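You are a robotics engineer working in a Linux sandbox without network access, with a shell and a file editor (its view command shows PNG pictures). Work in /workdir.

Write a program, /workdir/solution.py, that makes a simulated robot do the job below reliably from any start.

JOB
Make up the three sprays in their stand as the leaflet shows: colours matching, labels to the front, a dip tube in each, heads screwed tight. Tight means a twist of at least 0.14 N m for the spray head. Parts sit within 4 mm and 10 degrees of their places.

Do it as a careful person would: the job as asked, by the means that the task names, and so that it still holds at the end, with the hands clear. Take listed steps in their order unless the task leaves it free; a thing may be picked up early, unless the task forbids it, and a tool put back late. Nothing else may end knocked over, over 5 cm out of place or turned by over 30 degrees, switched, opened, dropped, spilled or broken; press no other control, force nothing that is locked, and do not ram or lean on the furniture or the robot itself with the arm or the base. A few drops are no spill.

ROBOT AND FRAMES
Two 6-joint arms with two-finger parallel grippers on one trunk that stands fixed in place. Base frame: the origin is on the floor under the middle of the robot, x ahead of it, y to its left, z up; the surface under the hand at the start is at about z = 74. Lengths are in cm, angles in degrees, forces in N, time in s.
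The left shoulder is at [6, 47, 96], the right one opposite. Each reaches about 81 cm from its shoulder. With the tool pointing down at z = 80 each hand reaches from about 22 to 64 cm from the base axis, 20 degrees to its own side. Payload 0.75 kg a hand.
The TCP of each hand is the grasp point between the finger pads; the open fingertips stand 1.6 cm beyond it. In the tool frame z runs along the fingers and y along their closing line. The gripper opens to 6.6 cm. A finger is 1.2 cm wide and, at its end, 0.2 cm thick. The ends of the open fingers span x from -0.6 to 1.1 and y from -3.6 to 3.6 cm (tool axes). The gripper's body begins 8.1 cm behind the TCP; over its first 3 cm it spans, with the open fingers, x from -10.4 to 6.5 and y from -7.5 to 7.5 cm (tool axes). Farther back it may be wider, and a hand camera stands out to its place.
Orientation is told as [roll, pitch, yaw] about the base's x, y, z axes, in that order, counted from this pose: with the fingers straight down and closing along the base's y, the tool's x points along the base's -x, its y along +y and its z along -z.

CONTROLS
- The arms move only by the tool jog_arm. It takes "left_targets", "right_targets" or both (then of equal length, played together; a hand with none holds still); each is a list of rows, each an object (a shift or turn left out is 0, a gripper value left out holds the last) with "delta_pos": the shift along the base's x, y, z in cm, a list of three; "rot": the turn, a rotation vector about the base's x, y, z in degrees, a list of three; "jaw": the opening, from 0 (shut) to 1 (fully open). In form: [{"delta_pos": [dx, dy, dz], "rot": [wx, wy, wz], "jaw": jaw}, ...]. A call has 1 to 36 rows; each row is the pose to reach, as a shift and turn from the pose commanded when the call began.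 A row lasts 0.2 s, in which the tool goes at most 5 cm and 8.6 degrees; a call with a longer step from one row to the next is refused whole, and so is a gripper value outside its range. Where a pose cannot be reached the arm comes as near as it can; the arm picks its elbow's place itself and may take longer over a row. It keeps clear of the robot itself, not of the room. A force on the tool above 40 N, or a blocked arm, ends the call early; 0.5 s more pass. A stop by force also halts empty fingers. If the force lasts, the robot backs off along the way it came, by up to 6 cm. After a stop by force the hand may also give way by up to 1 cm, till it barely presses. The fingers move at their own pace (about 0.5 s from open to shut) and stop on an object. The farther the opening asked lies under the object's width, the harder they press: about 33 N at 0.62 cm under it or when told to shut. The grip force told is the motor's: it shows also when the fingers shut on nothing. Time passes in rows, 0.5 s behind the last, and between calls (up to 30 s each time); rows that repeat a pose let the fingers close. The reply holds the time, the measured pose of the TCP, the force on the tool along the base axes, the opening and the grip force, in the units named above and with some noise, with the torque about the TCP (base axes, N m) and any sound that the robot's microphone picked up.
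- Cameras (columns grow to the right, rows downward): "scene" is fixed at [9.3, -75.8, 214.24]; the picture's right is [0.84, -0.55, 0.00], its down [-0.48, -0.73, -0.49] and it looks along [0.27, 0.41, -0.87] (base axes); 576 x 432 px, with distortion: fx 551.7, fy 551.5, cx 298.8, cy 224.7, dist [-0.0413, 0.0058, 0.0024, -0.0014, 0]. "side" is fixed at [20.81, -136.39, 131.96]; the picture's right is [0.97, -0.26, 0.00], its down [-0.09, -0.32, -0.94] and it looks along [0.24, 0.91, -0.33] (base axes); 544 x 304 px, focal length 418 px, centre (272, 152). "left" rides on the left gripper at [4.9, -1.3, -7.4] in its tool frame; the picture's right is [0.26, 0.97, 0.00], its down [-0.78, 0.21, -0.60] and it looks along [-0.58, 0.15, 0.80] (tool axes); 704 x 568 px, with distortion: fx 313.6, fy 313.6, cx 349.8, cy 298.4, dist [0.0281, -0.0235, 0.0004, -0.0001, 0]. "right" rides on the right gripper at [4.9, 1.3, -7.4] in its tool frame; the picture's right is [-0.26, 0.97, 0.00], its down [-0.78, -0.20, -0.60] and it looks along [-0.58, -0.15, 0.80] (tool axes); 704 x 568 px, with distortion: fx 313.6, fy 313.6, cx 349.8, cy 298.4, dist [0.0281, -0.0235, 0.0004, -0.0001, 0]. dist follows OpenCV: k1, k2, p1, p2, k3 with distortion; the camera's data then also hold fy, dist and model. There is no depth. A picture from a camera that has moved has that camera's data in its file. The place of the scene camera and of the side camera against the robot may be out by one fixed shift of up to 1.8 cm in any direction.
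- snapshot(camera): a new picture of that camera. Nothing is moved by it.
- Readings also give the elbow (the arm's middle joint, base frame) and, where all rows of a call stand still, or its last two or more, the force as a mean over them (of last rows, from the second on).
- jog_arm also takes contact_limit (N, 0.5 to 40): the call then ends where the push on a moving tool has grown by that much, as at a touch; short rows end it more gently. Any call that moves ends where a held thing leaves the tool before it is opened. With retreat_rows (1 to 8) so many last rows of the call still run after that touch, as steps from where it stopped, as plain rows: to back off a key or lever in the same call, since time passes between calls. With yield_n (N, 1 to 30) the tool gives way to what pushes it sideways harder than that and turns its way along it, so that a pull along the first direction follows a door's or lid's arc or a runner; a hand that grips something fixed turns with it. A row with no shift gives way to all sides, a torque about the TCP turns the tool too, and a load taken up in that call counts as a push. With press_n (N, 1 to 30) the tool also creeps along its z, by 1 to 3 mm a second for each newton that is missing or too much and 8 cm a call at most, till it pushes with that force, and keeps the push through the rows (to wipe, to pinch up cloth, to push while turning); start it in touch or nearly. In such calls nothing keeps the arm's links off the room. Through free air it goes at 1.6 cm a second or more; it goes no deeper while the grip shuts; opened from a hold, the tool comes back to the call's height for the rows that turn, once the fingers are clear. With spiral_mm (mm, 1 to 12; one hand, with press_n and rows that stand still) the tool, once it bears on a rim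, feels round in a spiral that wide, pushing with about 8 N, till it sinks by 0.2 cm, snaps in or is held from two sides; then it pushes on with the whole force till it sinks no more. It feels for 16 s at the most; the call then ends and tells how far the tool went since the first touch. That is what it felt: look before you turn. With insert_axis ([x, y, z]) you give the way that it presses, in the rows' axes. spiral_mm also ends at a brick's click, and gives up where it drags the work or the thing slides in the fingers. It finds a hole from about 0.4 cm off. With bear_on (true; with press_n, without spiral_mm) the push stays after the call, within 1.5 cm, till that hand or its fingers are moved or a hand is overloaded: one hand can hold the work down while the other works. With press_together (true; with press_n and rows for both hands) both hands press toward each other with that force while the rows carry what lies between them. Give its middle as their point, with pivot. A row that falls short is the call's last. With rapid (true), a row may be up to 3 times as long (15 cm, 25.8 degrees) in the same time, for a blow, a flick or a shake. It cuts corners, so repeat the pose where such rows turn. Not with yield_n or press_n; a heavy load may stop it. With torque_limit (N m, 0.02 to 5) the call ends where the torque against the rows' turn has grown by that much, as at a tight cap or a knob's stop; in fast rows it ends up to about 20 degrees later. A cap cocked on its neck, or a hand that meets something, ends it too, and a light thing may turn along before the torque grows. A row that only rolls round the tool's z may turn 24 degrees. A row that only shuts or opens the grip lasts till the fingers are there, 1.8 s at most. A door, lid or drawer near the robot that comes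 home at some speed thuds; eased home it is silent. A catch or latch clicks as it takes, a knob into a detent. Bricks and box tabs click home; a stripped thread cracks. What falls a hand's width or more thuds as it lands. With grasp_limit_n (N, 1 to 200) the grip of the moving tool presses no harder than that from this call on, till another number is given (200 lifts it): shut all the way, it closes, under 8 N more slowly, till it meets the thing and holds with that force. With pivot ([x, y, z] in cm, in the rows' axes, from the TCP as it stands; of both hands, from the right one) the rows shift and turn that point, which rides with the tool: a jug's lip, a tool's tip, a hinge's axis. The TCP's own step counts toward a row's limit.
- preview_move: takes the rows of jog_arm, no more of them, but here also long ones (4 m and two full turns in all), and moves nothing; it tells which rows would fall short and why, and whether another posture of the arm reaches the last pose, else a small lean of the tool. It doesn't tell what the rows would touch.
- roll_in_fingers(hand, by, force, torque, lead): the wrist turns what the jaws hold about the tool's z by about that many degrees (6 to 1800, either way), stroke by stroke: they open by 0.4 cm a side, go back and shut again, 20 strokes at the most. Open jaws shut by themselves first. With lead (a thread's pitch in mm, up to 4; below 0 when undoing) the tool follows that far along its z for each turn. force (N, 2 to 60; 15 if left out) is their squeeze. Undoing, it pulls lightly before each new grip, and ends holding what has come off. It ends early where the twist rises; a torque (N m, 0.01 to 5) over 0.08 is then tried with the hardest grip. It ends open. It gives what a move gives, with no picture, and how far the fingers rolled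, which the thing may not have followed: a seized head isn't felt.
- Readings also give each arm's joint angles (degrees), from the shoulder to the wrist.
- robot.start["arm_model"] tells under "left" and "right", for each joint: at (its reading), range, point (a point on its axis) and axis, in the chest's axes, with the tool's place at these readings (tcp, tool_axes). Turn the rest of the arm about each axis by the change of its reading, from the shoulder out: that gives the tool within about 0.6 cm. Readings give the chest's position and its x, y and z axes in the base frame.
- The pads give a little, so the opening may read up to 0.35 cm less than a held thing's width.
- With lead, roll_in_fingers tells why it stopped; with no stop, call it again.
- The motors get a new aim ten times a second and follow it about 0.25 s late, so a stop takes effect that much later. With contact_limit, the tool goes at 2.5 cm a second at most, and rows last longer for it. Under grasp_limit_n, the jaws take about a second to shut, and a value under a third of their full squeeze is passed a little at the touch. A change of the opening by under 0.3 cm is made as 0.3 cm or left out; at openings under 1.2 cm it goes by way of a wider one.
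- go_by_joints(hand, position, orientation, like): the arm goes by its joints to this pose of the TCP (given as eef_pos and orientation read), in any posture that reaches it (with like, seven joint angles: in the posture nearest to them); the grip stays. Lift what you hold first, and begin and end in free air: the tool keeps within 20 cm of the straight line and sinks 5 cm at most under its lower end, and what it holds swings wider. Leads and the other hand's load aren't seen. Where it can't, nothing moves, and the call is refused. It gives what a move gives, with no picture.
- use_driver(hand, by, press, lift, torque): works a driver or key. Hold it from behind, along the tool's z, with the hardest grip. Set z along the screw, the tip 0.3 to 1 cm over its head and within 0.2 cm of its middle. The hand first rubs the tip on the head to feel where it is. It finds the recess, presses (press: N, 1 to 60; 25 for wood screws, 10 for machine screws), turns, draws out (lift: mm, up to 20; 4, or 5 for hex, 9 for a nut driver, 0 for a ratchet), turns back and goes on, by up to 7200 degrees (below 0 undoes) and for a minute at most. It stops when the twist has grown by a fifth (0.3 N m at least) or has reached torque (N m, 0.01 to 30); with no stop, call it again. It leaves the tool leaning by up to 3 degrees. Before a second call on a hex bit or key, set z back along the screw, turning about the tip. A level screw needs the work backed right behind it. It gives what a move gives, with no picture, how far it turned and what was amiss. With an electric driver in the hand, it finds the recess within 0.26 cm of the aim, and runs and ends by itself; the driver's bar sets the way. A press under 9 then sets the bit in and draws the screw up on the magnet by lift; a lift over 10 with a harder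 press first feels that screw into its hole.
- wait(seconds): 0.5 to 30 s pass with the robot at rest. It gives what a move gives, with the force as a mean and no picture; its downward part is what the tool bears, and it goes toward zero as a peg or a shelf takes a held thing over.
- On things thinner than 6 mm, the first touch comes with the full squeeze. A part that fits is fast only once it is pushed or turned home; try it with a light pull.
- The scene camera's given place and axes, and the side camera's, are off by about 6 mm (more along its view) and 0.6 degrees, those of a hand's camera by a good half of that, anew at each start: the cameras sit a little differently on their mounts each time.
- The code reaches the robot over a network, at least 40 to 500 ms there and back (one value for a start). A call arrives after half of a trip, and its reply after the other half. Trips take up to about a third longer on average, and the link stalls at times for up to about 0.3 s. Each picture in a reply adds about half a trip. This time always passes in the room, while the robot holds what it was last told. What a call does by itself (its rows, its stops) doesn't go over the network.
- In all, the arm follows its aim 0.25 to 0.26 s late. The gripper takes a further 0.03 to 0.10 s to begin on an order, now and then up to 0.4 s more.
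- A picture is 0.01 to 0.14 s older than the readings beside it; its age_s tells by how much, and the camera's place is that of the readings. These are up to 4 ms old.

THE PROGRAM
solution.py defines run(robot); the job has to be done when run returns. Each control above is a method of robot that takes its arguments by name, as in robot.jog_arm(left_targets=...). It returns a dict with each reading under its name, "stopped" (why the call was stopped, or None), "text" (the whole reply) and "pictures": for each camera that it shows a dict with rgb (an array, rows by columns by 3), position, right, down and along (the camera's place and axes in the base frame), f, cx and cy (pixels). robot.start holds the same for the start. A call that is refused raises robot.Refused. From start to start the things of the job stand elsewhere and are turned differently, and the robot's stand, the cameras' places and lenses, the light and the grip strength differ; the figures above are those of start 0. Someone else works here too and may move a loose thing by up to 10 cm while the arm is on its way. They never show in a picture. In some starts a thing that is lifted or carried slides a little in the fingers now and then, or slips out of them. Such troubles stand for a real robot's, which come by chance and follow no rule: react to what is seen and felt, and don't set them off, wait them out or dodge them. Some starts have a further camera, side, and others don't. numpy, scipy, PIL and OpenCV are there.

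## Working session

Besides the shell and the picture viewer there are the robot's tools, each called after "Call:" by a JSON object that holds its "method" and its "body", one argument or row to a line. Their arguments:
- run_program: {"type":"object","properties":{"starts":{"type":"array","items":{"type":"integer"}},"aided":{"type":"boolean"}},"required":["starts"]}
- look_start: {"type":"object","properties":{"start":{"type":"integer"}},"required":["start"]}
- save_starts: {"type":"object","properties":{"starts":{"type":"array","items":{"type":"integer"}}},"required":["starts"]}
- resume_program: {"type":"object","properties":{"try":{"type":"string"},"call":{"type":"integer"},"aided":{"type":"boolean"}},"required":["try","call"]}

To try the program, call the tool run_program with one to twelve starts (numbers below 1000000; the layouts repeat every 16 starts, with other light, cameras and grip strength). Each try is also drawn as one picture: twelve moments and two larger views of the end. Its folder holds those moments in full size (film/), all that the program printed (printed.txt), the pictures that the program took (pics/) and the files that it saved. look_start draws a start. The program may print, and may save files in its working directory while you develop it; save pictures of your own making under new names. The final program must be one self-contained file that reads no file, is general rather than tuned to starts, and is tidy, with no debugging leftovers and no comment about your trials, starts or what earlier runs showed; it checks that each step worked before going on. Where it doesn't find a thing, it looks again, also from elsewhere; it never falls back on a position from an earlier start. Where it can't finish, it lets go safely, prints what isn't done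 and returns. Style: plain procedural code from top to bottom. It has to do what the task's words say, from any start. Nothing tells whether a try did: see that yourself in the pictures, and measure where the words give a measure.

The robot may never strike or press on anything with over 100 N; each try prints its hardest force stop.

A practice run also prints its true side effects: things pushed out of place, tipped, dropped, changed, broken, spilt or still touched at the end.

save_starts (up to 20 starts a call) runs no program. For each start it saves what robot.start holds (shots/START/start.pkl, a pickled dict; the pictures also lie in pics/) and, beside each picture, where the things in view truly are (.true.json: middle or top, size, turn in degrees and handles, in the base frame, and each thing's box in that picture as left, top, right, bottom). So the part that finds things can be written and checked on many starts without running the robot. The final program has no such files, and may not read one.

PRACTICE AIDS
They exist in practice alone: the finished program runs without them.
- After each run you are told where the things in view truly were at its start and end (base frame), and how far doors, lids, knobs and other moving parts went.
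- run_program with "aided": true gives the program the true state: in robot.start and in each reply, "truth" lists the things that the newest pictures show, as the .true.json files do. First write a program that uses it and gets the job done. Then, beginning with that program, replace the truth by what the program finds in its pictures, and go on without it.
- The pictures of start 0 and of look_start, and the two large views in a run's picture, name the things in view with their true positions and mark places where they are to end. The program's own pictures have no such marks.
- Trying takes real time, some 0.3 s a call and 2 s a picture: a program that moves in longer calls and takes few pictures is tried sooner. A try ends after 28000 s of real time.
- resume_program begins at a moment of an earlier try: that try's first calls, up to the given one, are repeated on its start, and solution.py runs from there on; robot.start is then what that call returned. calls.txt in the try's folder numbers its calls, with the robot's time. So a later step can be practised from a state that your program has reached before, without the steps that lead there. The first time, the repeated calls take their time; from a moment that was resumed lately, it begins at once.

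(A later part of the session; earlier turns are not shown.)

View /workdir/m.png

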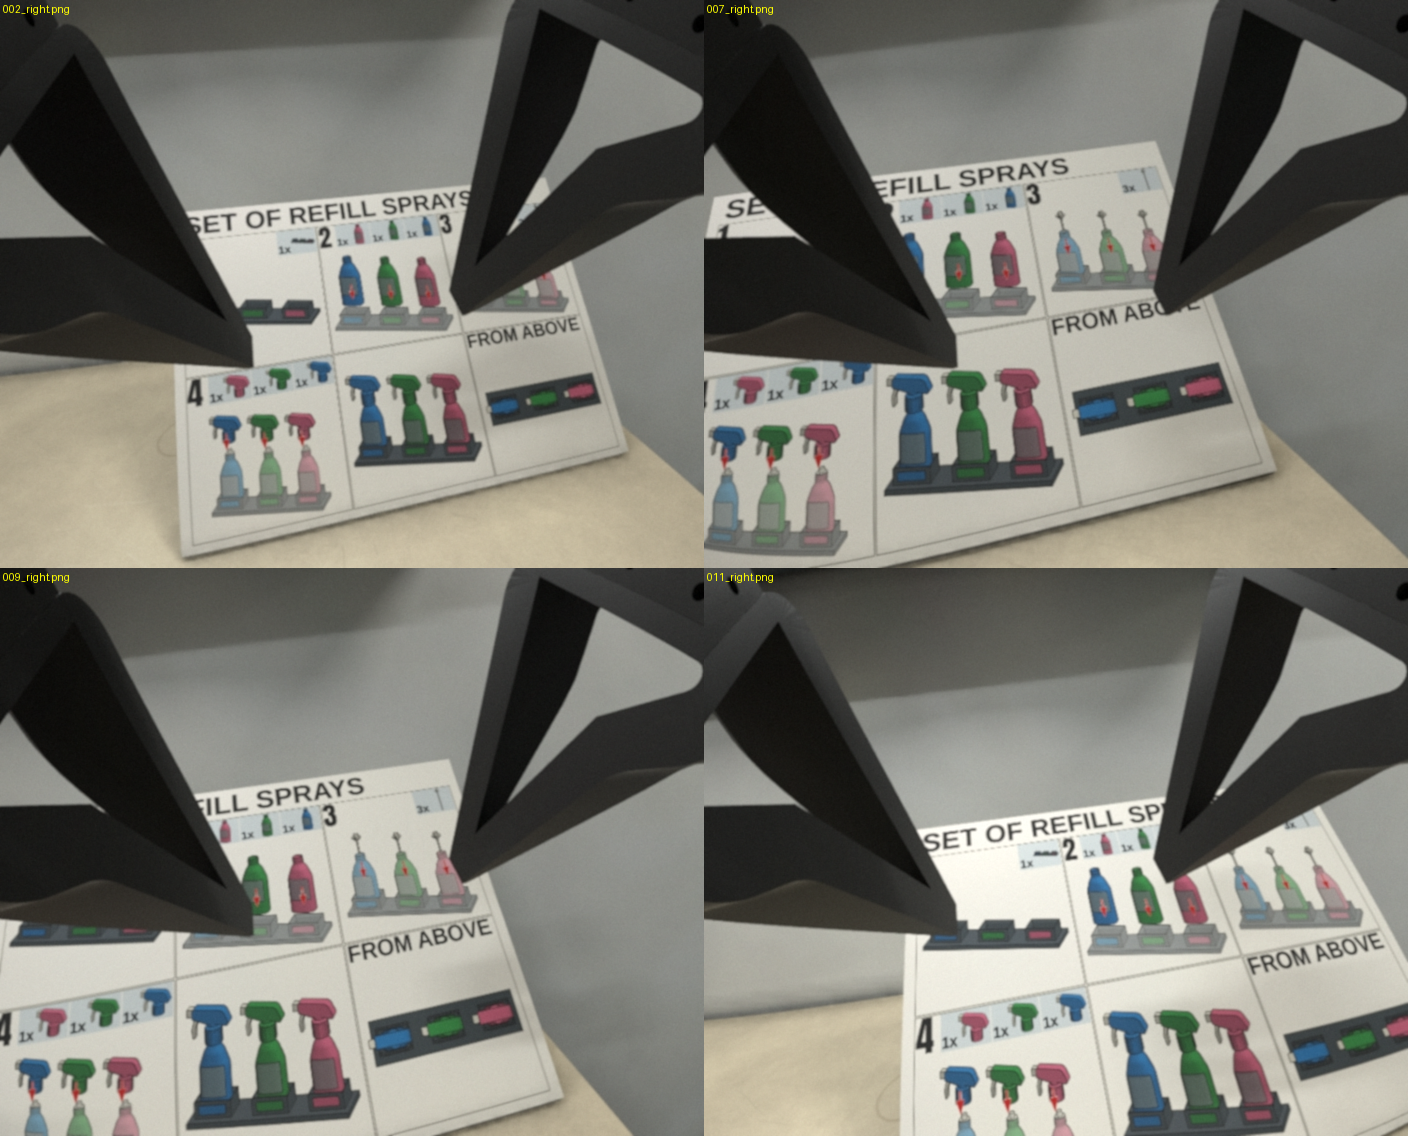

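View /workdir/m2.png

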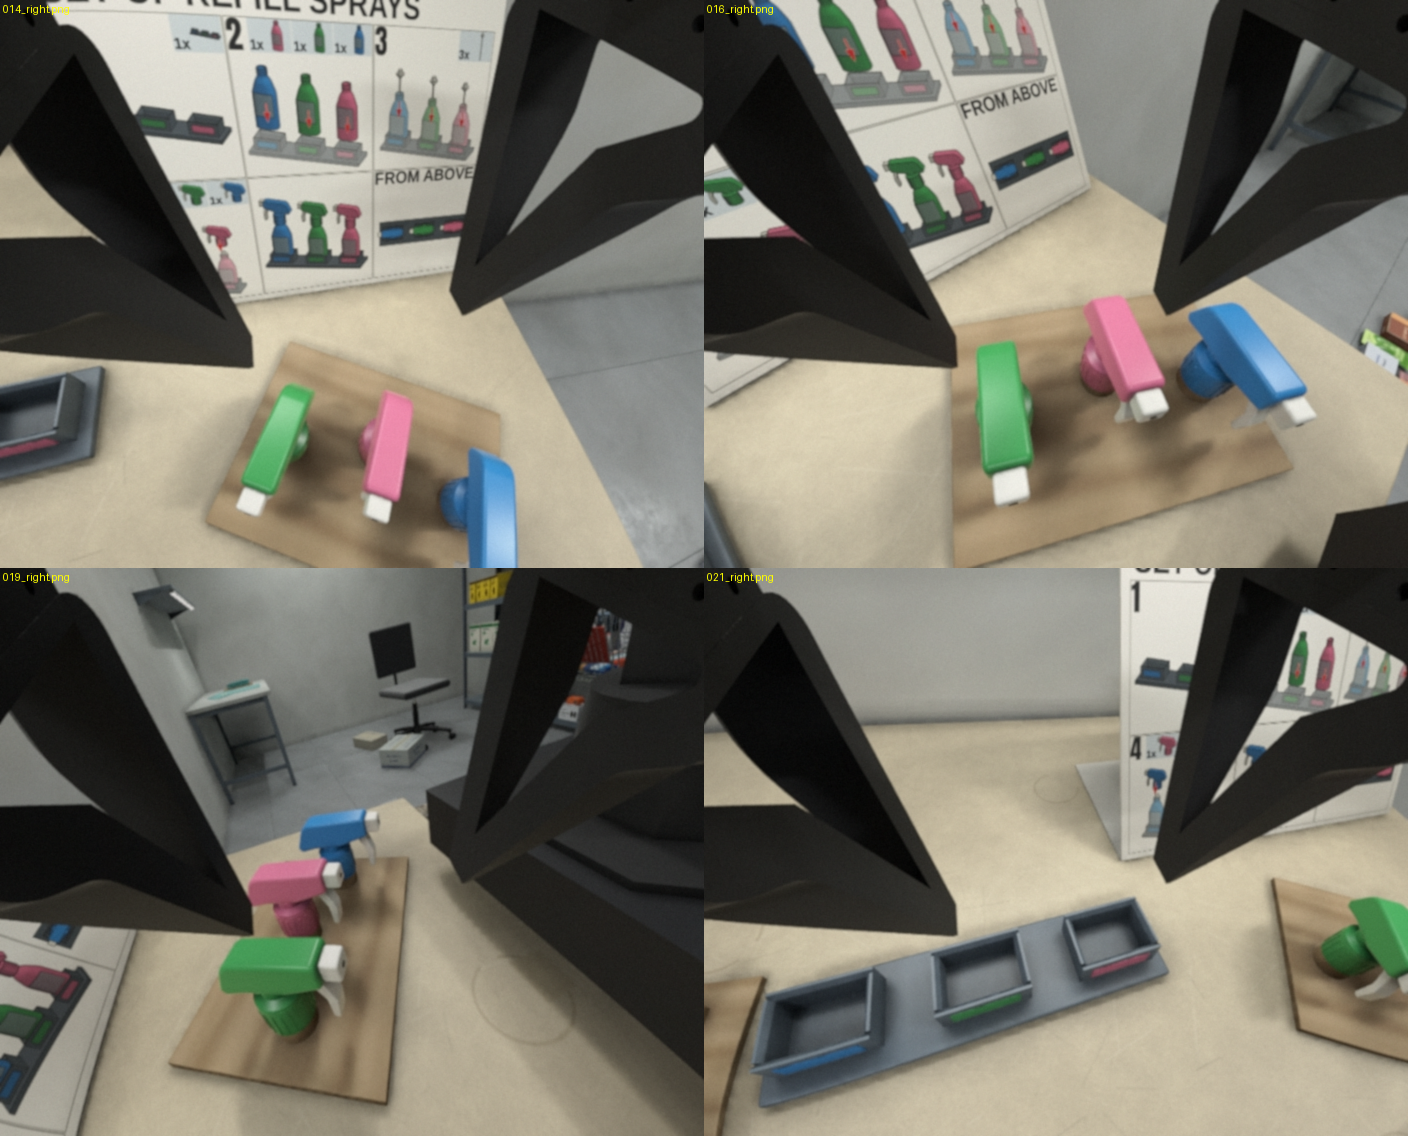

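View /workdir/m3.png

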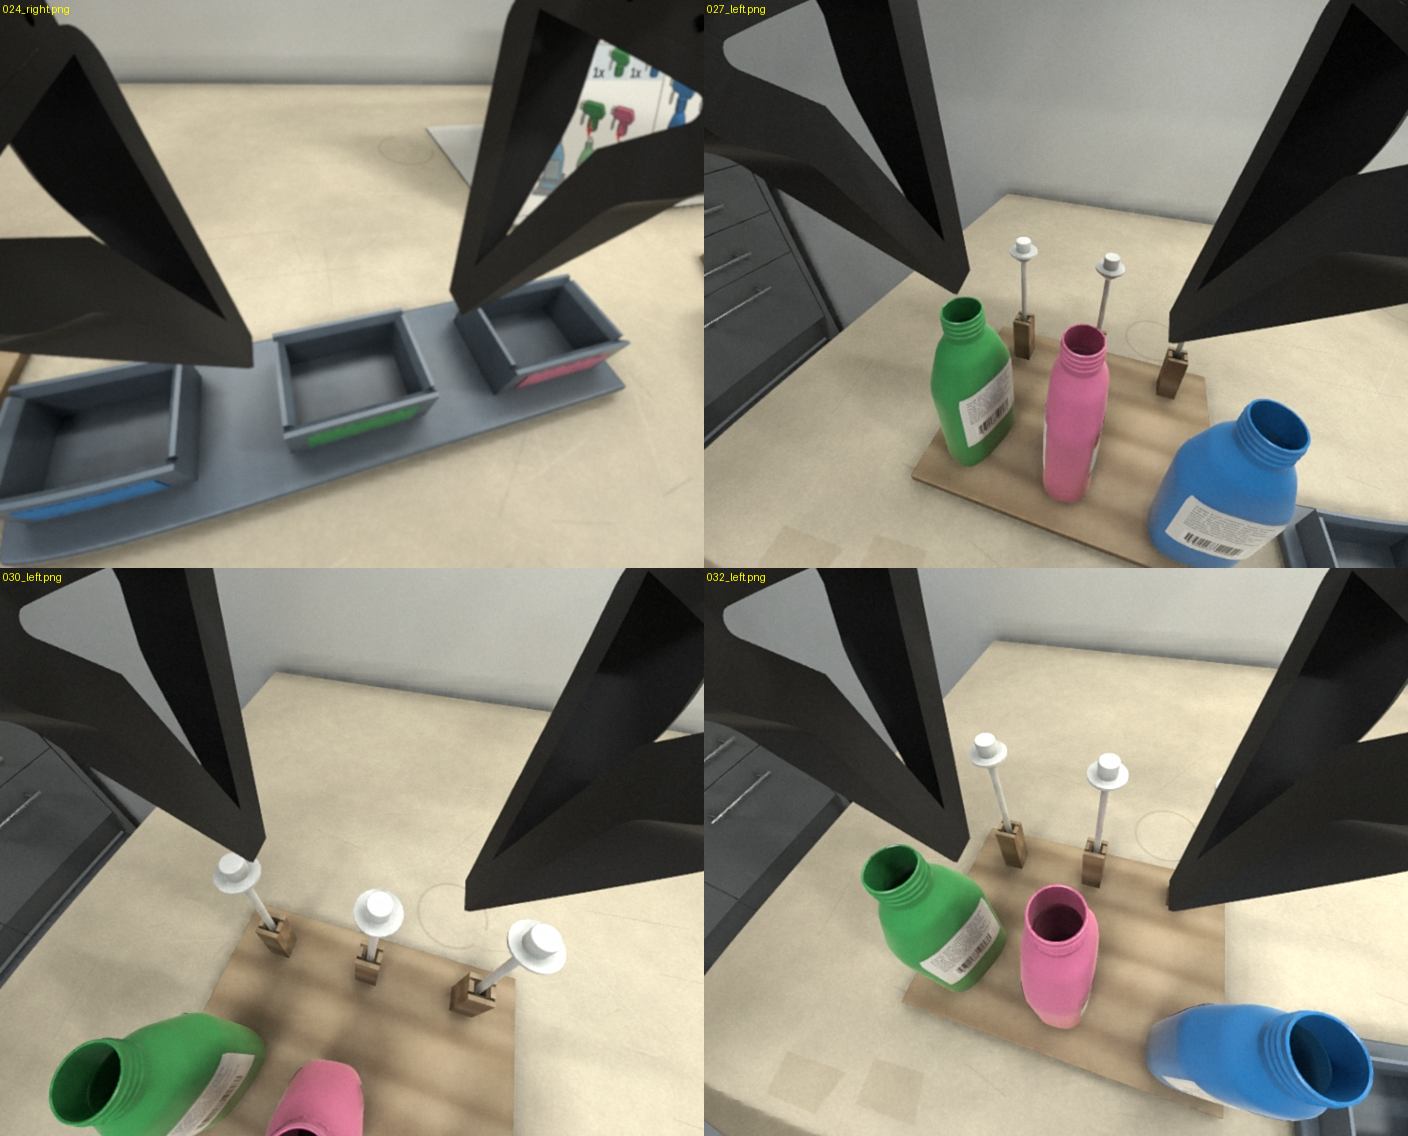

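```bash
cd /workdir; cat > dev/kin.py <<'EOF'
import numpy as np
from scipy.spatial.transform import Rotation as Rot
R0=np.diag([-1.,1.,-1.])
def ori2R(o): return Rot.from_euler('xyz',o,degrees=True).as_matrix()@R0
def R2ori(R): return Rot.from_matrix(R@R0).as_euler('xyz',degrees=True)
def rv(v): return Rot.from_rotvec(v,degrees=True).as_matrix()
def T(R=None,p=None):
    M=np.eye(4)
    if R is not None: M[:3,:3]=R
    if p is not None: M[:3,3]=p
    return M
def Rz(a): return rv([0,0,a])
def Ry(a): return rv([0,a,0])
def Rx(a): return rv([a,0,0])
SH={'left':np.array([6,47,96.]),'right':np.array([6,-47,96.])}
SG={'left':np.array([-1,1,1,-1,1,-1.]),'right':np.ones(6)}
L1=np.hypot(30,6); A1=np.degrees(np.arctan2(6,30)); L2=30.; L3=20.0
def q6(r,h): return np.array(r[h+'_joint angles'])[[0,1,3,4,5,6]]
def frames(h,q):
    q=np.array(q)*SG[h]
    F1=T(Rz(q[0]),SH[h]); F2=F1@T(Ry(q[1])); F3=F2@T(Ry(q[2]-90),[6,0,30]); F4=F3@T(Rx(q[3]),[20,0,0]); F5=F4@T(Ry(q[4]),[10,0,0]); F6=F5@T(Rx(q[5]))
    Ft=F6@T(np.array([[0,0,1],[0,1,0],[-1,0,0.]]),[L3,0,0])
    return [F1,F2,F3,F4,F5,F6,Ft]
def fk(h,q): return frames(h,q)[-1]
def ik(h,M,flip=False):
    w=M[:3,3]-L3*M[:3,2]-SH[h]
    q1=np.degrees(np.arctan2(w[1],w[0])); r=np.hypot(w[0],w[1]); d=np.linalg.norm(w)
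    if d>L1+L2-1e-6 or d<5: return None
    a=np.degrees(np.arctan2(r,w[2])); b=np.degrees(np.arccos((L1**2+d*d-L2**2)/(2*L1*d))); g=np.degrees(np.arccos((d*d-L1**2-L2**2)/(2*L1*L2)))
    q2=a-b-A1; q3=g+A1
    R=(Rz(q1)@Ry(q2+q3-90)).T@M[:3,:3]@np.array([[0,0,1],[0,1,0],[-1,0,0.]]).T
    e=Rot.from_matrix(R).as_euler('XYX',degrees=True)
    if flip: e=np.array([e[0]+180,-e[1],e[2]+180]); e=(e+180)%360-180
    return np.array([q1,q2,q3,*e])*SG[h]
def pose(r,h): return T(ori2R(r[h+'_orientation']),r[h+'_eef_pos'])
def campose(p): return T(np.array([p['right'],p['down'],p['along']]).T,p['position'])
EOF
python3 - <<'EOF'
import sys,pickle; sys.path.insert(0,'dev')
from kin import *
np.set_printoptions(precision=2,suppress=True)
for s in range(4):
    d=pickle.load(open(f'shots/{s}/start.pkl','rb'))
    for h in('left','right'):
        M=fk(h,q6(d,h)); P=pose(d,h); print(h,M[:3,3]-P[:3,3],R2ori(M[:3,:3])-d[h+'_orientation'],ik(h,P)-q6(d,h))
        C=np.linalg.inv(P)@campose(d['pictures'][h]); print('   cam',C[:3,3],C[:3,:3].T.ravel().round(4).tolist(),d['pictures'][h]['cx'],d['pictures'][h]['cy'],d['pictures'][h]['dist'])
L=pickle.load(open('runs/003_start2/log.pkl','rb'))
for r in L:
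    print(list(r['pictures']),r['taken'],[ (t['centre'],t['yaw']) for t in (r['truth'] if isinstance(r['truth'],list) else r['truth']['things']) if t['name']=='spray stand'])
print(L[0]['truth'])
EOF
```

```text
left [ 0.03  0.02 -0.05] [-0.09  0.08 -0.02] [ 0.   -0.14  0.09 -0.01 -0.06  0.02]
   cam [ 4.85 -1.31 -7.41] [0.2544, 0.967, -0.0004, -0.7771, 0.2042, -0.5954, -0.5758, 0.1519, 0.8034] 349.8 298.4 [ 0.03 -0.02  0.   -0.    0.  ]
right [ 0.06  0.04 -0.  ] [ 0.04 -0.07  0.1 ] [ 0.01 -0.09  0.12  0.02  0.05  0.11]
   cam [ 4.9   1.25 -7.41] [-0.2577, 0.9662, -0.0001, -0.7753, -0.2069, -0.5968, -0.5766, -0.1537, 0.8024] 349.8 298.4 [ 0.03 -0.02  0.   -0.    0.  ]
left [ 0.06  0.01 -0.05] [-0.04  0.07 -0.12] [-0.07 -0.14  0.07  0.03 -0.01  0.05]
   cam [ 4.82 -1.3  -7.38] [0.2576, 0.9663, 0.0002, -0.776, 0.207, -0.5957, -0.5757, 0.1534, 0.8032] 349.8 298.4 [ 0.03 -0.02  0.   -0.    0.  ]
right [-0.01  0.01 -0.07] [-0.02  0.03  0.1 ] [-0.01 -0.03 -0.08 -0.01  0.07  0.09]
   cam [ 4.91  1.21 -7.37] [-0.2543, 0.9671, 0.0004, -0.7762, -0.2039, -0.5966, -0.5769, -0.152, 0.8025] 349.8 298.4 [ 0.03 -0.02  0.   -0.    0.  ]
left [ 0.   -0.05 -0.01] [-0.05 -0.   -0.08] [-0.02 -0.08  0.1  -0.02  0.02  0.06]
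   cam [ 4.83 -1.31 -7.4 ] [0.2558, 0.9667, 0.0015, -0.7754, 0.2061, -0.5969, -0.5774, 0.1514, 0.8024] 349.8 298.4 [ 0.03 -0.02  0.   -0.    0.  ]
right [0.01 0.01 0.  ] [0.02 0.02 0.09] [ 0.01 -0.04  0.06 -0.03 -0.03  0.1 ]
   cam [ 4.91  1.25 -7.41] [-0.2564, 0.9666, 0.0003, -0.7749, -0.2055, -0.5977, -0.5777, -0.1534, 0.8018] 349.8 298.4 [ 0.03 -0.02  0.   -0.    0.  ]
left [ 0.02 -0.05 -0.05] [ 0.04  0.05 -0.1 ] [-0.05 -0.13  0.05 -0.    0.01  0.05]
   cam [ 4.82 -1.32 -7.38] [0.256, 0.9667, -0.0002, -0.7743, 0.205, -0.5988, -0.5787, 0.1535, 0.801] 349.8 298.4 [ 0.03 -0.02  0.   -0.    0.  ]
right [ 0.07  0.   -0.03] [ 0.04  0.02 -0.  ] [ 0.08 -0.09  0.08 -0.04  0.03  0.08]
   cam [ 4.89  1.23 -7.4 ] [-0.2545, 0.967, -0.0007, -0.7746, -0.2043, -0.5985, -0.5789, -0.1518, 0.8011] 349.8 298.4 [ 0.03 -0.02  0.   -0.    0.  ]
['right']  [([41.8, -18.4, 76.1], -88.0)]
['right']  [([41.8, -18.4, 76.1], -88.0)]
['right']  [([41.8, -18.4, 76.1], -88.0)]
['right']  [([41.8, -18.4, 76.1], -88.0)]
['right']  [([41.8, -18.4, 76.1], -88.0)]
['right']  [([41.8, -18.4, 76.1], -88.0)]
['right']  [([41.8, -18.4, 76.1], -88.0)]
['right']  [([41.8, -18.4, 76.1], -88.0)]
['right']  [([41.8, -18.4, 76.1], -88.0)]
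['right']  [([38.5, -18.8, 76.1], -88.0)]
['left']  [([32.2, -19.5, 76.1], -90.0)]
['left']  [([32.2, -19.5, 76.1], -90.0)]
['left']  [([32.2, -19.5, 76.1], -90.0)]
['scene']  [([32.2, -19.5, 76.1], -90.0)]
['side']  [([32.2, -19.5, 76.1], -90.0)]
[{'name': 'spray stand', 'centre': [41.8, -18.4, 76.1], 'size': [31.6, 8.0, 4.2], 'yaw': -88.0, 'tilt': 0, 'foot_top_z': [74.0, 78.2]}, {'name': 'refill bottle', 'centre': [32.6, 2.7, 81.9], 'size': [5.9, 3.8, 14.2], 'yaw': 86.0, 'tilt': 0, 'foot_top_z': [74.8, 89.0]}, {'name': 'dip tube', 'centre': [45.2, 18.4, 82.0], 'size': [2.4, 2.4, 14.4], 'yaw': 85.0, 'tilt': 1, 'foot_top_z': [74.8, 89.2]}, {'name': 'refill bottle', 'centre': [36.1, 19.5, 81.9], 'size': [5.9, 3.8, 14.2], 'yaw': 155.0, 'tilt': 0, 'foot_top_z': [74.8, 89.0]}, {'name': 'dip tube', 'centre': [44.6, 10.9, 82.0], 'size': [2.4, 2.4, 14.4], 'yaw': 85.0, 'tilt': 1, 'foot_top_z': [74.8, 89.2]}, {'name': 'refill bottle', 'centre': [35.5, 11.8, 81.9], 'size': [5.9, 3.8, 14.2], 'yaw': 0.0, 'tilt': 0, 'foot_top_z': [74.8, 89.0]}, {'name': 'dip tube', 'centre': [44.3, 3.7, 82.0], 'size': [2.4, 2.4, 14.4], 'yaw': 85.0, 'tilt': 1, 'foot_top_z': [74.8, 89.2]}, {'name': 'spray head', 'centre': [26.7, -62.4, 79.7], 'size': [8.7, 3.4, 7.0], 'yaw': -32.0, 'tilt': 0, 'foot_top_z': [76.2, 83.2]}, {'name': 'spray head', 'centre': [34.9, -49.5, 79.7], 'size': [8.7, 3.4, 7.0], 'yaw': -32.0, 'tilt': 0, 'foot_top_z': [76.2, 83.2]}, {'name': 'spray head', 'centre': [32.5, -57.0, 79.7], 'size': [8.7, 3.4, 7.0], 'yaw': -32.0, 'tilt': 0, 'foot_top_z': [76.2, 83.2]}, {'name': 'spray head board', 'centre': [32.4, -57.0, 75.7], 'size': [23.0, 16.0, 3.4], 'yaw': -122.0, 'tilt': 0, 'foot_top_z': [74.0, 77.4]}, {'name': 'spray leaflet', 'centre': [60.9, -56.4, 87.3], 'size': [42.0, 19.3, 26.5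], 'yaw': -91.0, 'tilt': 0, 'foot_top_z': [74.0, 100.5]}, {'name': 'bottle and tube board', 'centre': [39.2, 11.5, 77.0], 'size': [23.0, 17.0, 6.0], 'yaw': -95.0, 'tilt': 0, 'foot_top_z': [74.0, 80.0]}]
```

Call:
{"method": "save_starts", "body": {
  "starts": [16,17,18,19,20,21,22,23,24,25,26,27,28,29,30,31]
}}

```text
shots/16: start.pkl, pics/000_scene.true.json, pics/000_right.true.json, pics/000_left.true.json, pics/000_side.true.json
shots/17: start.pkl, pics/000_scene.true.json, pics/000_right.true.json, pics/000_left.true.json, pics/000_side.true.json
shots/18: start.pkl, pics/000_scene.true.json, pics/000_right.true.json, pics/000_left.true.json, pics/000_side.true.json
shots/19: start.pkl, pics/000_scene.true.json, pics/000_right.true.json, pics/000_left.true.json, pics/000_side.true.json
shots/20: start.pkl, pics/000_scene.true.json, pics/000_right.true.json, pics/000_left.true.json, pics/000_side.true.json
shots/21: start.pkl, pics/000_scene.true.json, pics/000_right.true.json, pics/000_left.true.json, pics/000_side.true.json
shots/22: start.pkl, pics/000_scene.true.json, pics/000_right.true.json, pics/000_left.true.json, pics/000_side.true.json
shots/23: start.pkl, pics/000_scene.true.json, pics/000_right.true.json, pics/000_left.true.json, pics/000_side.true.json
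shots/24: start.pkl, pics/000_scene.true.json, pics/000_right.true.json, pics/000_left.true.json, pics/000_side.true.json
shots/25: start.pkl, pics/000_scene.true.json, pics/000_right.true.json, pics/000_left.true.json, pics/000_side.true.json
shots/26: start.pkl, pics/000_scene.true.json, pics/000_right.true.json, pics/000_left.true.json, pics/000_side.true.json
shots/27: start.pkl, pics/000_scene.true.json, pics/000_right.true.json, pics/000_left.true.json, pics/000_side.true.json
shots/28: start.pkl, pics/000_scene.true.json, pics/000_right.true.json, pics/000_left.true.json, pics/000_side.true.json
shots/29: start.pkl, pics/000_scene.true.json, pics/000_right.true.json, pics/000_left.true.json, pics/000_side.true.json
shots/30: start.pkl, pics/000_scene.true.json, pics/000_right.true.json, pics/000_left.true.json, pics/000_side.true.json
shots/31: start.pkl, pics/000_scene.true.json, pics/000_right.true.json, pics/000_left.true.json, pics/000_side.true.json
```

```bash
cd /workdir; python3 - <<'EOF'
import json,pickle,glob
import numpy as np
def things(s):
    out={}
    for f in glob.glob(f'shots/{s}/pics/*.true.json'):
        for t in json.load(open(f))['things']: out[(t['name'],tuple(t['centre']))]=(t['yaw'],t['tilt'])
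    return out
for s in range(16):
    a,b=things(s),things(s+16)
    d=pickle.load(open(f'shots/{s+16}/start.pkl','rb')); d0=pickle.load(open(f'shots/{s}/start.pkl','rb'))
    print(s,'diff',[k for k in a if k not in b],[k for k in b if k not in a], list(d['pictures']), d['left_eef_pos'],d0['left_eef_pos'],d['pictures']['scene']['position'],d0['pictures']['scene']['position'],d['pictures']['left']['f'],[ (k[1],v[0]) for k,v in {**a,**b}.items() if 'leaf' in k[0]])
EOF
```

```text
0 diff [] [('bottle and tube board', (40.8, 19.1, 77.0))] ['scene', 'right', 'left', 'side'] [33.43, 11.7, 98.64] [33.45, 71.12, 107.38] [ 67.92  51.31 162.02] [  9.3  -75.8  214.24] 313.6 []
1 diff [] [] ['scene', 'right', 'left', 'side'] [30.44, 74.1, 104.75] [30.51, 74.18, 108.08] [-34.53 112.91 225.83] [  5.82 -73.46 210.68] 313.6 []
2 diff [('spray leaflet', (60.9, -56.4, 87.3)), ('spray head board', (32.4, -57.0, 75.7))] [] ['scene', 'right', 'left', 'side'] [34.04, 9.81, 98.66] [28.48, 5.72, 105.01] [ 35.83 -93.11 159.54] [ 16.07 -99.81 148.17] 313.6 [((60.9, -56.4, 87.3), -91.0)]
3 diff [('spray head board', (51.1, -40.8, 75.7))] [] ['scene', 'right', 'left', 'side'] [31.21, 16.92, 108.72] [33.56, 25.04, 107.86] [ 11.5  -52.66 173.87] [-29.19 -70.86 183.34] 313.6 []
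4 diff [('bottle and tube board', (48.5, 31.0, 77.0))] [('bottle and tube board', (48.5, 31.1, 77.0))] ['scene', 'right', 'left', 'side'] [44.72, 35.3, 103.96] [25.15, 77.83, 102.26] [ 30.43 -72.95 154.4 ] [ 15.2  -80.52 198.55] 313.6 []
5 diff [] [] ['scene', 'right', 'left', 'side'] [43.36, 29.46, 101.19] [31.08, 17.04, 105.7] [  38.44 -114.42  164.81] [ 45.13 -83.51 148.45] 313.6 []
6 diff [('dip tube', (46.7, 15.9, 82.0)), ('bottle and tube board', (41.4, 23.5, 77.0)), ('spray head board', (34.3, -47.2, 75.7))] [('dip tube', (46.7, 16.0, 82.0)), ('bottle and tube board', (41.4, 23.6, 77.0))] ['scene', 'right', 'left', 'side'] [32.48, 14.19, 100.82] [42.77, 25.79, 101.57] [ 15.57 -78.89 152.66] [-34.47 160.64 203.13] 313.6 []
7 diff [] [('spray leaflet', (61.8, -37.3, 87.3))] ['scene', 'right', 'left', 'side'] [32.23, 14.68, 103.67] [32.24, 14.7, 106.52] [ -56.1  -128.65  174.58] [-16.92  34.17 147.71] 313.6 [((61.8, -37.3, 87.3), -89.0)]
8 diff [('spray head', (46.0, -36.9, 79.7)), ('spray head board', (45.8, -36.8, 75.7))] [('spray head', (45.9, -36.9, 79.7)), ('spray head board', (45.8, -36.9, 75.7))] ['scene', 'right', 'left', 'side'] [43.53, 27.34, 101.2] [40.84, 28.06, 100.74] [ 35.63 -67.66 169.13] [ 35.68 -89.68 144.2 ] 313.6 []
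9 diff [('refill bottle', (44.8, 30.6, 75.9)), ('refill bottle', (31.0, -0.8, 75.9)), ('bottle and tube board', (47.8, 9.4, 77.0)), ('spray leaflet', (74.4, -53.0, 87.3))] [('refill bottle', (44.7, 30.6, 75.9)), ('refill bottle', (31.0, -0.9, 75.9))] ['scene', 'right', 'left', 'side'] [37.58, 64.72, 97.36] [34.24, 9.06, 98.62] [ 14.72  82.28 164.08] [  7.17 -73.02 166.27] 313.6 [((74.4, -53.0, 87.3), -100.0)]
10 diff [] [] ['scene', 'right', 'left', 'side'] [34.6, 29.29, 101.56] [35.41, 22.43, 107.51] [ 23.38 -83.94 145.97] [ 24.43 -91.95 191.62] 313.6 []
11 diff [] [] ['scene', 'right', 'left', 'side'] [38.13, 17.24, 98.63] [35.88, 21.54, 103.7] [ -67.91 -109.25  177.31] [-28.35 -74.3  182.42] 313.6 []
12 diff [] [] ['scene', 'right', 'left', 'side'] [30.03, 74.42, 104.52] [30.09, 74.48, 107.82] [-42.1  -74.71 169.3 ] [ 14.99  76.82 177.69] 313.6 []
13 diff [('refill bottle', (35.2, 15.4, 81.9)), ('refill bottle', (40.0, 34.9, 81.9)), ('spray head', (37.8, -47.1, 79.7)), ('spray head board', (37.4, -39.2, 75.7))] [('refill bottle', (35.2, 15.5, 81.9)), ('refill bottle', (40.0, 35.0, 81.9)), ('spray head', (37.8, -47.0, 79.7))] ['scene', 'right', 'left', 'side'] [32.03, 15.23, 101.91] [35.05, 22.97, 107.43] [-24.24 -64.36 141.38] [-34.87 -80.95 175.61] 313.6 []
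14 diff [] [] ['scene', 'right', 'left', 'side'] [33.85, 28.7, 106.09] [43.31, 37.71, 104.35] [ -46.84 -147.06  231.17] [ 39.44 -84.2  139.12] 313.6 []
15 diff [('spray stand', (42.5, -7.4, 76.1)), ('dip tube', (45.8, 15.5, 82.0)), ('spray head', (32.6, -51.6, 79.7)), ('spray head', (35.8, -44.4, 79.7))] [('spray stand', (42.5, -7.5, 76.1)), ('dip tube', (45.8, 15.4, 82.0)), ('spray head', (32.5, -51.6, 79.7)), ('spray head', (35.8, -44.5, 79.7))] ['scene', 'right', 'left', 'side'] [32.98, 13.01, 103.9] [27.0, 10.67, 106.2] [-39.38 -63.65 181.4 ] [-74.26 -95.15 186.04] 313.6 [((62.2, -39.3, 87.3), -106.0)]
```

```bash
cd /workdir; cat > dev/base1.py <<'EOF'
import cv2, time, pickle
np.set_printoptions(precision=2,suppress=True,linewidth=200)
class S: pass
st=S()
def init(robot):
    st.robot=robot; st.last=robot.start
    st.cmd={h:pose(robot.start,h) for h in('left','right')}
    st.log=[]; st.truth=robot.start.get('truth')
    st.cam={h:np.linalg.inv(pose(robot.start,h))@campose(robot.start['pictures'][h]) for h in('left','right')}
def show(r,h,tag=''):
    M=pose(r,h); C=st.cmd[h]; q=ik(h,C,flip=q6(r,h)[4]<0)
    print(tag,h[0],'t',r['time_s'],'p',M[:3,3],'o',np.array(r[h+'_orientation']),'lag',M[:3,3]-C[:3,3],'dq',None if q is None else (q6(r,h)-q).round(1),'F',r[h+'_ft_force'],'T',r[h+'_wrist_torque'],'gap',r[h+'_finger_gap'],r[h+'_finger_force'],'stop',r['stopped'])
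def move(h,M,jaw=None,step=4.0,astep=7.5,hold=0,tag='move',**kw):
    A=st.cmd[h]
    w=Rot.from_matrix(M[:3,:3]@A[:3,:3].T).as_rotvec(degrees=True); d=M[:3,3]-A[:3,3]
    n=int(max(1,np.ceil(np.linalg.norm(d)/step),np.ceil(np.linalg.norm(w)/astep)))
    rows=[{'delta_pos':list(d*min(1,k/n)),'rot':list(w*min(1,k/n))} for k in range(1,n+1+hold)]
    if jaw is not None:
        for r in rows: r['jaw']=jaw
    r=st.robot.jog_arm(**{h+'_targets':rows},**kw)
    st.cmd[h]=M.copy(); st.last=r
    show(r,h,tag)
    if r['stopped']: print(r['text'])
    return r
def goto(h,M,n=2,gain=1.0,**kw):
    r=move(h,M@np.eye(4),**kw)
    for i in range(n):
        P=pose(r,h); C=st.cmd[h]
        e=M[:3,3]-P[:3,3]; w=Rot.from_matrix(M[:3,:3]@P[:3,:3].T).as_rotvec(degrees=True)
        r=move(h,T(rv(w*gain)@C[:3,:3],C[:3,3]+gain*e),tag='  corr e=%s w=%s'%(e,w))
    return r
def rel(h,d=(0,0,0),w=(0,0,0),**kw):
    C=st.cmd[h]
    return move(h,T(rv(w)@C[:3,:3],C[:3,3]+d),**kw)
def grip(h,jaw,**kw): return move(h,st.cmd[h],jaw=jaw,tag='grip',**kw)
def P(p,o): return T(ori2R(o),p)
def snap(c,tag=''):
    r=st.robot.snapshot(camera=c)
    st.truth=r.get('truth')
    st.log.append(dict(tag=tag,cam=c,pic=r['pictures'][c],read={k:v for k,v in st.last.items() if k not in('pictures','arm_model')},truth=r.get('truth'),cmd={k:v.copy() for k,v in st.cmd.items()}))
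    return r
def save():
    pickle.dump(st.log,open('log.pkl','wb'))
def thing(name,near):
    c=[t for t in st.truth if t['name']==name]
    return min(c,key=lambda t:np.linalg.norm(np.array(t['centre'])[:2]-near[:2]))
def lookpose(h,target,dist,az,el,up=28,roll=0):
    """camera looks at target from dist, heading az, el below level; target appears 'up' degrees off the optical axis toward the top of the picture"""
    d=Rz(az)@Ry(el)@[1,0,0]
    Rt=Rz(az)@Ry(el-90-(up-36.7))@R0
    Rt=rv(d*roll)@Rt
    return T(Rt,np.array(target)-dist*d-Rt@st.cam[h][:3,3])
EOF
cat dev/kin.py dev/base1.py > solution.py; cat >> solution.py <<'EOF'
def run(robot):
    init(robot)
    try: go(robot)
    finally: save()
def go(robot):
    # stand views
    for p,o in [([38,-13,97],[0,0,0]),([42,-13,88],[0,0,0])]:
        move('right',P(p,o)); snap('right','stand')
    robot.wait(seconds=2); snap('right','stand')
    s=thing('spray stand',np.zeros(3)); c=np.array(s['centre']); print(s)
    for d,az,el,off in [(22,0,80,0),(14,0,80,0),(14,0,45,0),(12,0,30,0),(14,45,50,0),(16,90,50,-8),(14,90,80,-11),(14,0,80,-11),(14,-45,60,-11),(24,60,60,0)]:
        M=lookpose('right',c+[0,off,0],d,az,el); print('ik',ik('right',M))
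        if ik('right',M) is None or M[2,3]<80: continue
        move('right',M); snap('right','stand')
    move('right',P([36,-25,100],[0,0,0]))
    # bottle
    move('left',P([34,40,100],[0,0,0])); snap('left')
    move('left',P([39,29.7,96],[0,0,0])); robot.wait(seconds=2); snap('left')
    b=thing('refill bottle',np.array([39,29.7])); print(b); c=np.array(b['centre'])
    goto('left',P([c[0],c[1],93],[0,0,b['yaw']+180]),n=4); snap('left','pre')
    rel('left',[0,0,-4.6]); snap('left','pre')
    grip('left',0,grasp_limit_n=15); snap('left','held')
    rel('left',[0,0,18]); snap('left','held')
    move('left',P([32,4,108],[0,0,-40])); snap('left','held')
    M=lookpose('right',[32,4,101],17,62,0,up=20); print(ik('right',M))
    move('right',P([24,-22,104],[0,0,60]))
    move('right',M); snap('right','bottle')
    for k in range(8):
        rel('left',w=[0,0,-22.5 if k<4 else 22.5*(5 if k==4 else 1)]); snap('right','bottle')
    snap('scene')
EOF
```

```text
(no output)
```

Call:
{"method": "run_program", "body": {
  "starts": [0],
  "aided": true
}}

```text
start 0: the program ran to its end; ended at 73 s after 66 calls; force stops 0; side effects: refill green is still touched; picture: runs/005_start0/film.png
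truly, at the start (base frame, cm): spray stand middle [45.6, -13.0, 76.1], turned -88.0 degrees; refill bottle middle [40.7, 10.7, 81.9], turned 176.0 degrees; dip tube middle [45.9, 26.6, 82.0], turned 92.0 degrees; refill bottle middle [39.0, 29.7, 81.9], turned -164.0 degrees; dip tube middle [46.2, 19.1, 82.0], turned 92.0 degrees; refill bottle middle [37.0, 18.9, 81.9], turned 7.0 degrees; dip tube middle [46.7, 11.9, 82.0], turned 92.0 degrees; spray head middle [33.7, -51.6, 79.7], turned -34.0 degrees; spray head middle [42.1, -39.0, 79.7], turned -34.0 degrees; spray head middle [39.6, -46.4, 79.7], turned -34.0 degrees; spray head board middle [39.5, -46.3, 75.7], turned -124.0 degrees
truly, at the end (base frame, cm): spray stand middle [45.6, -13.0, 76.1], turned -88.0 degrees; refill bottle middle [40.7, 10.7, 81.9], turned 176.0 degrees; dip tube middle [45.9, 26.6, 82.0], turned 92.0 degrees; refill bottle middle [32.0, 3.7, 100.9], turned -123.0 degrees; dip tube middle [46.2, 19.1, 82.0], turned 92.0 degrees; refill bottle middle [37.0, 18.9, 81.9], turned 7.0 degrees; dip tube middle [46.7, 11.9, 82.0], turned 92.0 degrees; spray head middle [33.7, -51.6, 79.7], turned -34.0 degrees; spray head middle [42.1, -39.0, 79.7], turned -34.0 degrees; spray head middle [39.6, -46.4, 79.7], turned -34.0 degrees; bottle and tube board middle [40.8, 19.1, 77.0], turned -88.0 degrees
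, 0.0] gap 6.6 0.0 stop None
grip l t 47.7 p [39.04 29.79 88.52] o [-0.2 -0.2 16.1] lag [-0.15  0.05  0.5 ] dq [ 0.4 -0.5 -0.3 -0.9  1.1  0.9] F [0.5, -1.6, 4.4] T [0.16, 0.24, -0.02] gap 2.57 15.0 stop None
move l t 49.6 p [ 39.19  29.79 104.78] o [ 1.4  1.2 16.1] lag [-0.    0.05 -1.24] dq [ 0.4  1.6  0.5 -0.9  0.3  0.4] F [-0.2, 0.1, -5.8] T [-0.17, -0.2, -0.04] gap 2.33 15.0 stop None
move l t 52.1 p [ 32.08   4.1  107.92] o [  0.8   0.4 -39.7] lag [ 0.08  0.1  -0.08] dq [ 0.2  0.8 -1.3 -0.7  1.1  0.1] F [-11.1, 18.1, -11.3] T [-0.18, -0.06, -0.05] gap 2.33 15.0 stop None
[  61.5    -2.28  126.58  178.41   17.61 -178.63]
move r t 54.8 p [ 24.32 -21.82 104.  ] o [ 0.7  0.4 59.4] lag [0.32 0.18 0.  ] dq [-0.7  1.  -1.   0.7  0.5 -0.2] F [6.9, 8.8, 2.4] T [0.19, -0.17, -0.04] gap 6.6 0.2 stop None
move r t 57.3 p [ 28.41  -7.14 104.35] o [  0.4 -61.4  62.1] lag [-0.7  -3.05  0.79] dq [  -2.    -7.1   -2.3 -142.3  -13.   141.3] F [3.2, -0.4, 3.6] T [-0.23, 0.14, 0.17] gap 6.6 0.1 stop None
move l t 58.8 p [ 32.09   3.87 107.67] o [  0.6   0.7 -62.2] lag [ 0.09 -0.13 -0.33] dq [ 0.2  1.5 -2.  -0.7  1.2  0.3] F [6.5, -8.5, 7.2] T [0.28, 0.19, 0.03] gap 2.33 14.6 stop None
move l t 60.5 p [ 32.15   3.75 106.84] o [ -0.1   1.4 -84.7] lag [ 0.15 -0.25 -1.16] dq [ 0.3  1.5 -0.3 -0.6  0.   0.4] F [2.0, -3.0, -1.1] T [-0.08, -0.01, -0.01] gap 2.33 14.5 stop None
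move l t 62.0 p [ 31.98   3.64 106.91] o [  -1.     0.8 -107.3] lag [-0.02 -0.36 -1.09] dq [ 0.2  1.5 -0.5  0.1  0.1  0.4] F [-6.5, 11.8, -10.0] T [-0.3, -0.13, 0.01] gap 2.33 14.8 stop None
move l t 63.6 p [ 31.91   3.68 107.07] o [  -1.3    0.1 -129.7] lag [-0.09 -0.32 -0.93] dq [ 0.2  1.5 -0.8  0.3  0.5  0.6] F [-0.8, 0.3, -1.9] T [0.02, -0.02, 0.06] gap 2.33 14.6 stop None
move l t 67.8 p [ 32.04   3.95 107.85] o [  1.3   0.  -17.8] lag [ 0.04 -0.05 -0.15] dq [ 0.4  1.5 -2.4 -1.   1.7 -0.4] F [-1.8, 3.1, -2.2] T [-0.09, 0.03, -0.02] gap 2.33 14.6 stop None
move l t 69.3 p [ 31.94   3.93 107.93] o [ 1.5 -0.2  4.7] lag [-0.06 -0.07 -0.07] dq [ 0.5  2.3 -4.  -0.9  2.9 -0.2] F [-11.8, 19.0, -11.7] T [-0.21, -0.2, -0.01] gap 2.33 14.8 stop None
move l t 70.9 p [ 31.96   3.91 107.89] o [ 1.5 -0.8 27.2] lag [-0.04 -0.09 -0.11] dq [ 0.5  2.8 -4.9 -0.9  3.5 -0.2] F [-12.4, 19.1, -11.0] T [-0.19, -0.16, -0.03] gap 2.33 14.4 stop None
move l t 72.5 p [ 31.93   3.82 107.98] o [ 1.5 -0.9 49.4] lag [-0.07 -0.18 -0.02] dq [ 0.4  4.  -7.2 -0.4  4.8 -0.4] F [2.4, -4.7, 5.6] T [0.31, 0.15, 0.01] gap 2.33 14.6 stop None
```

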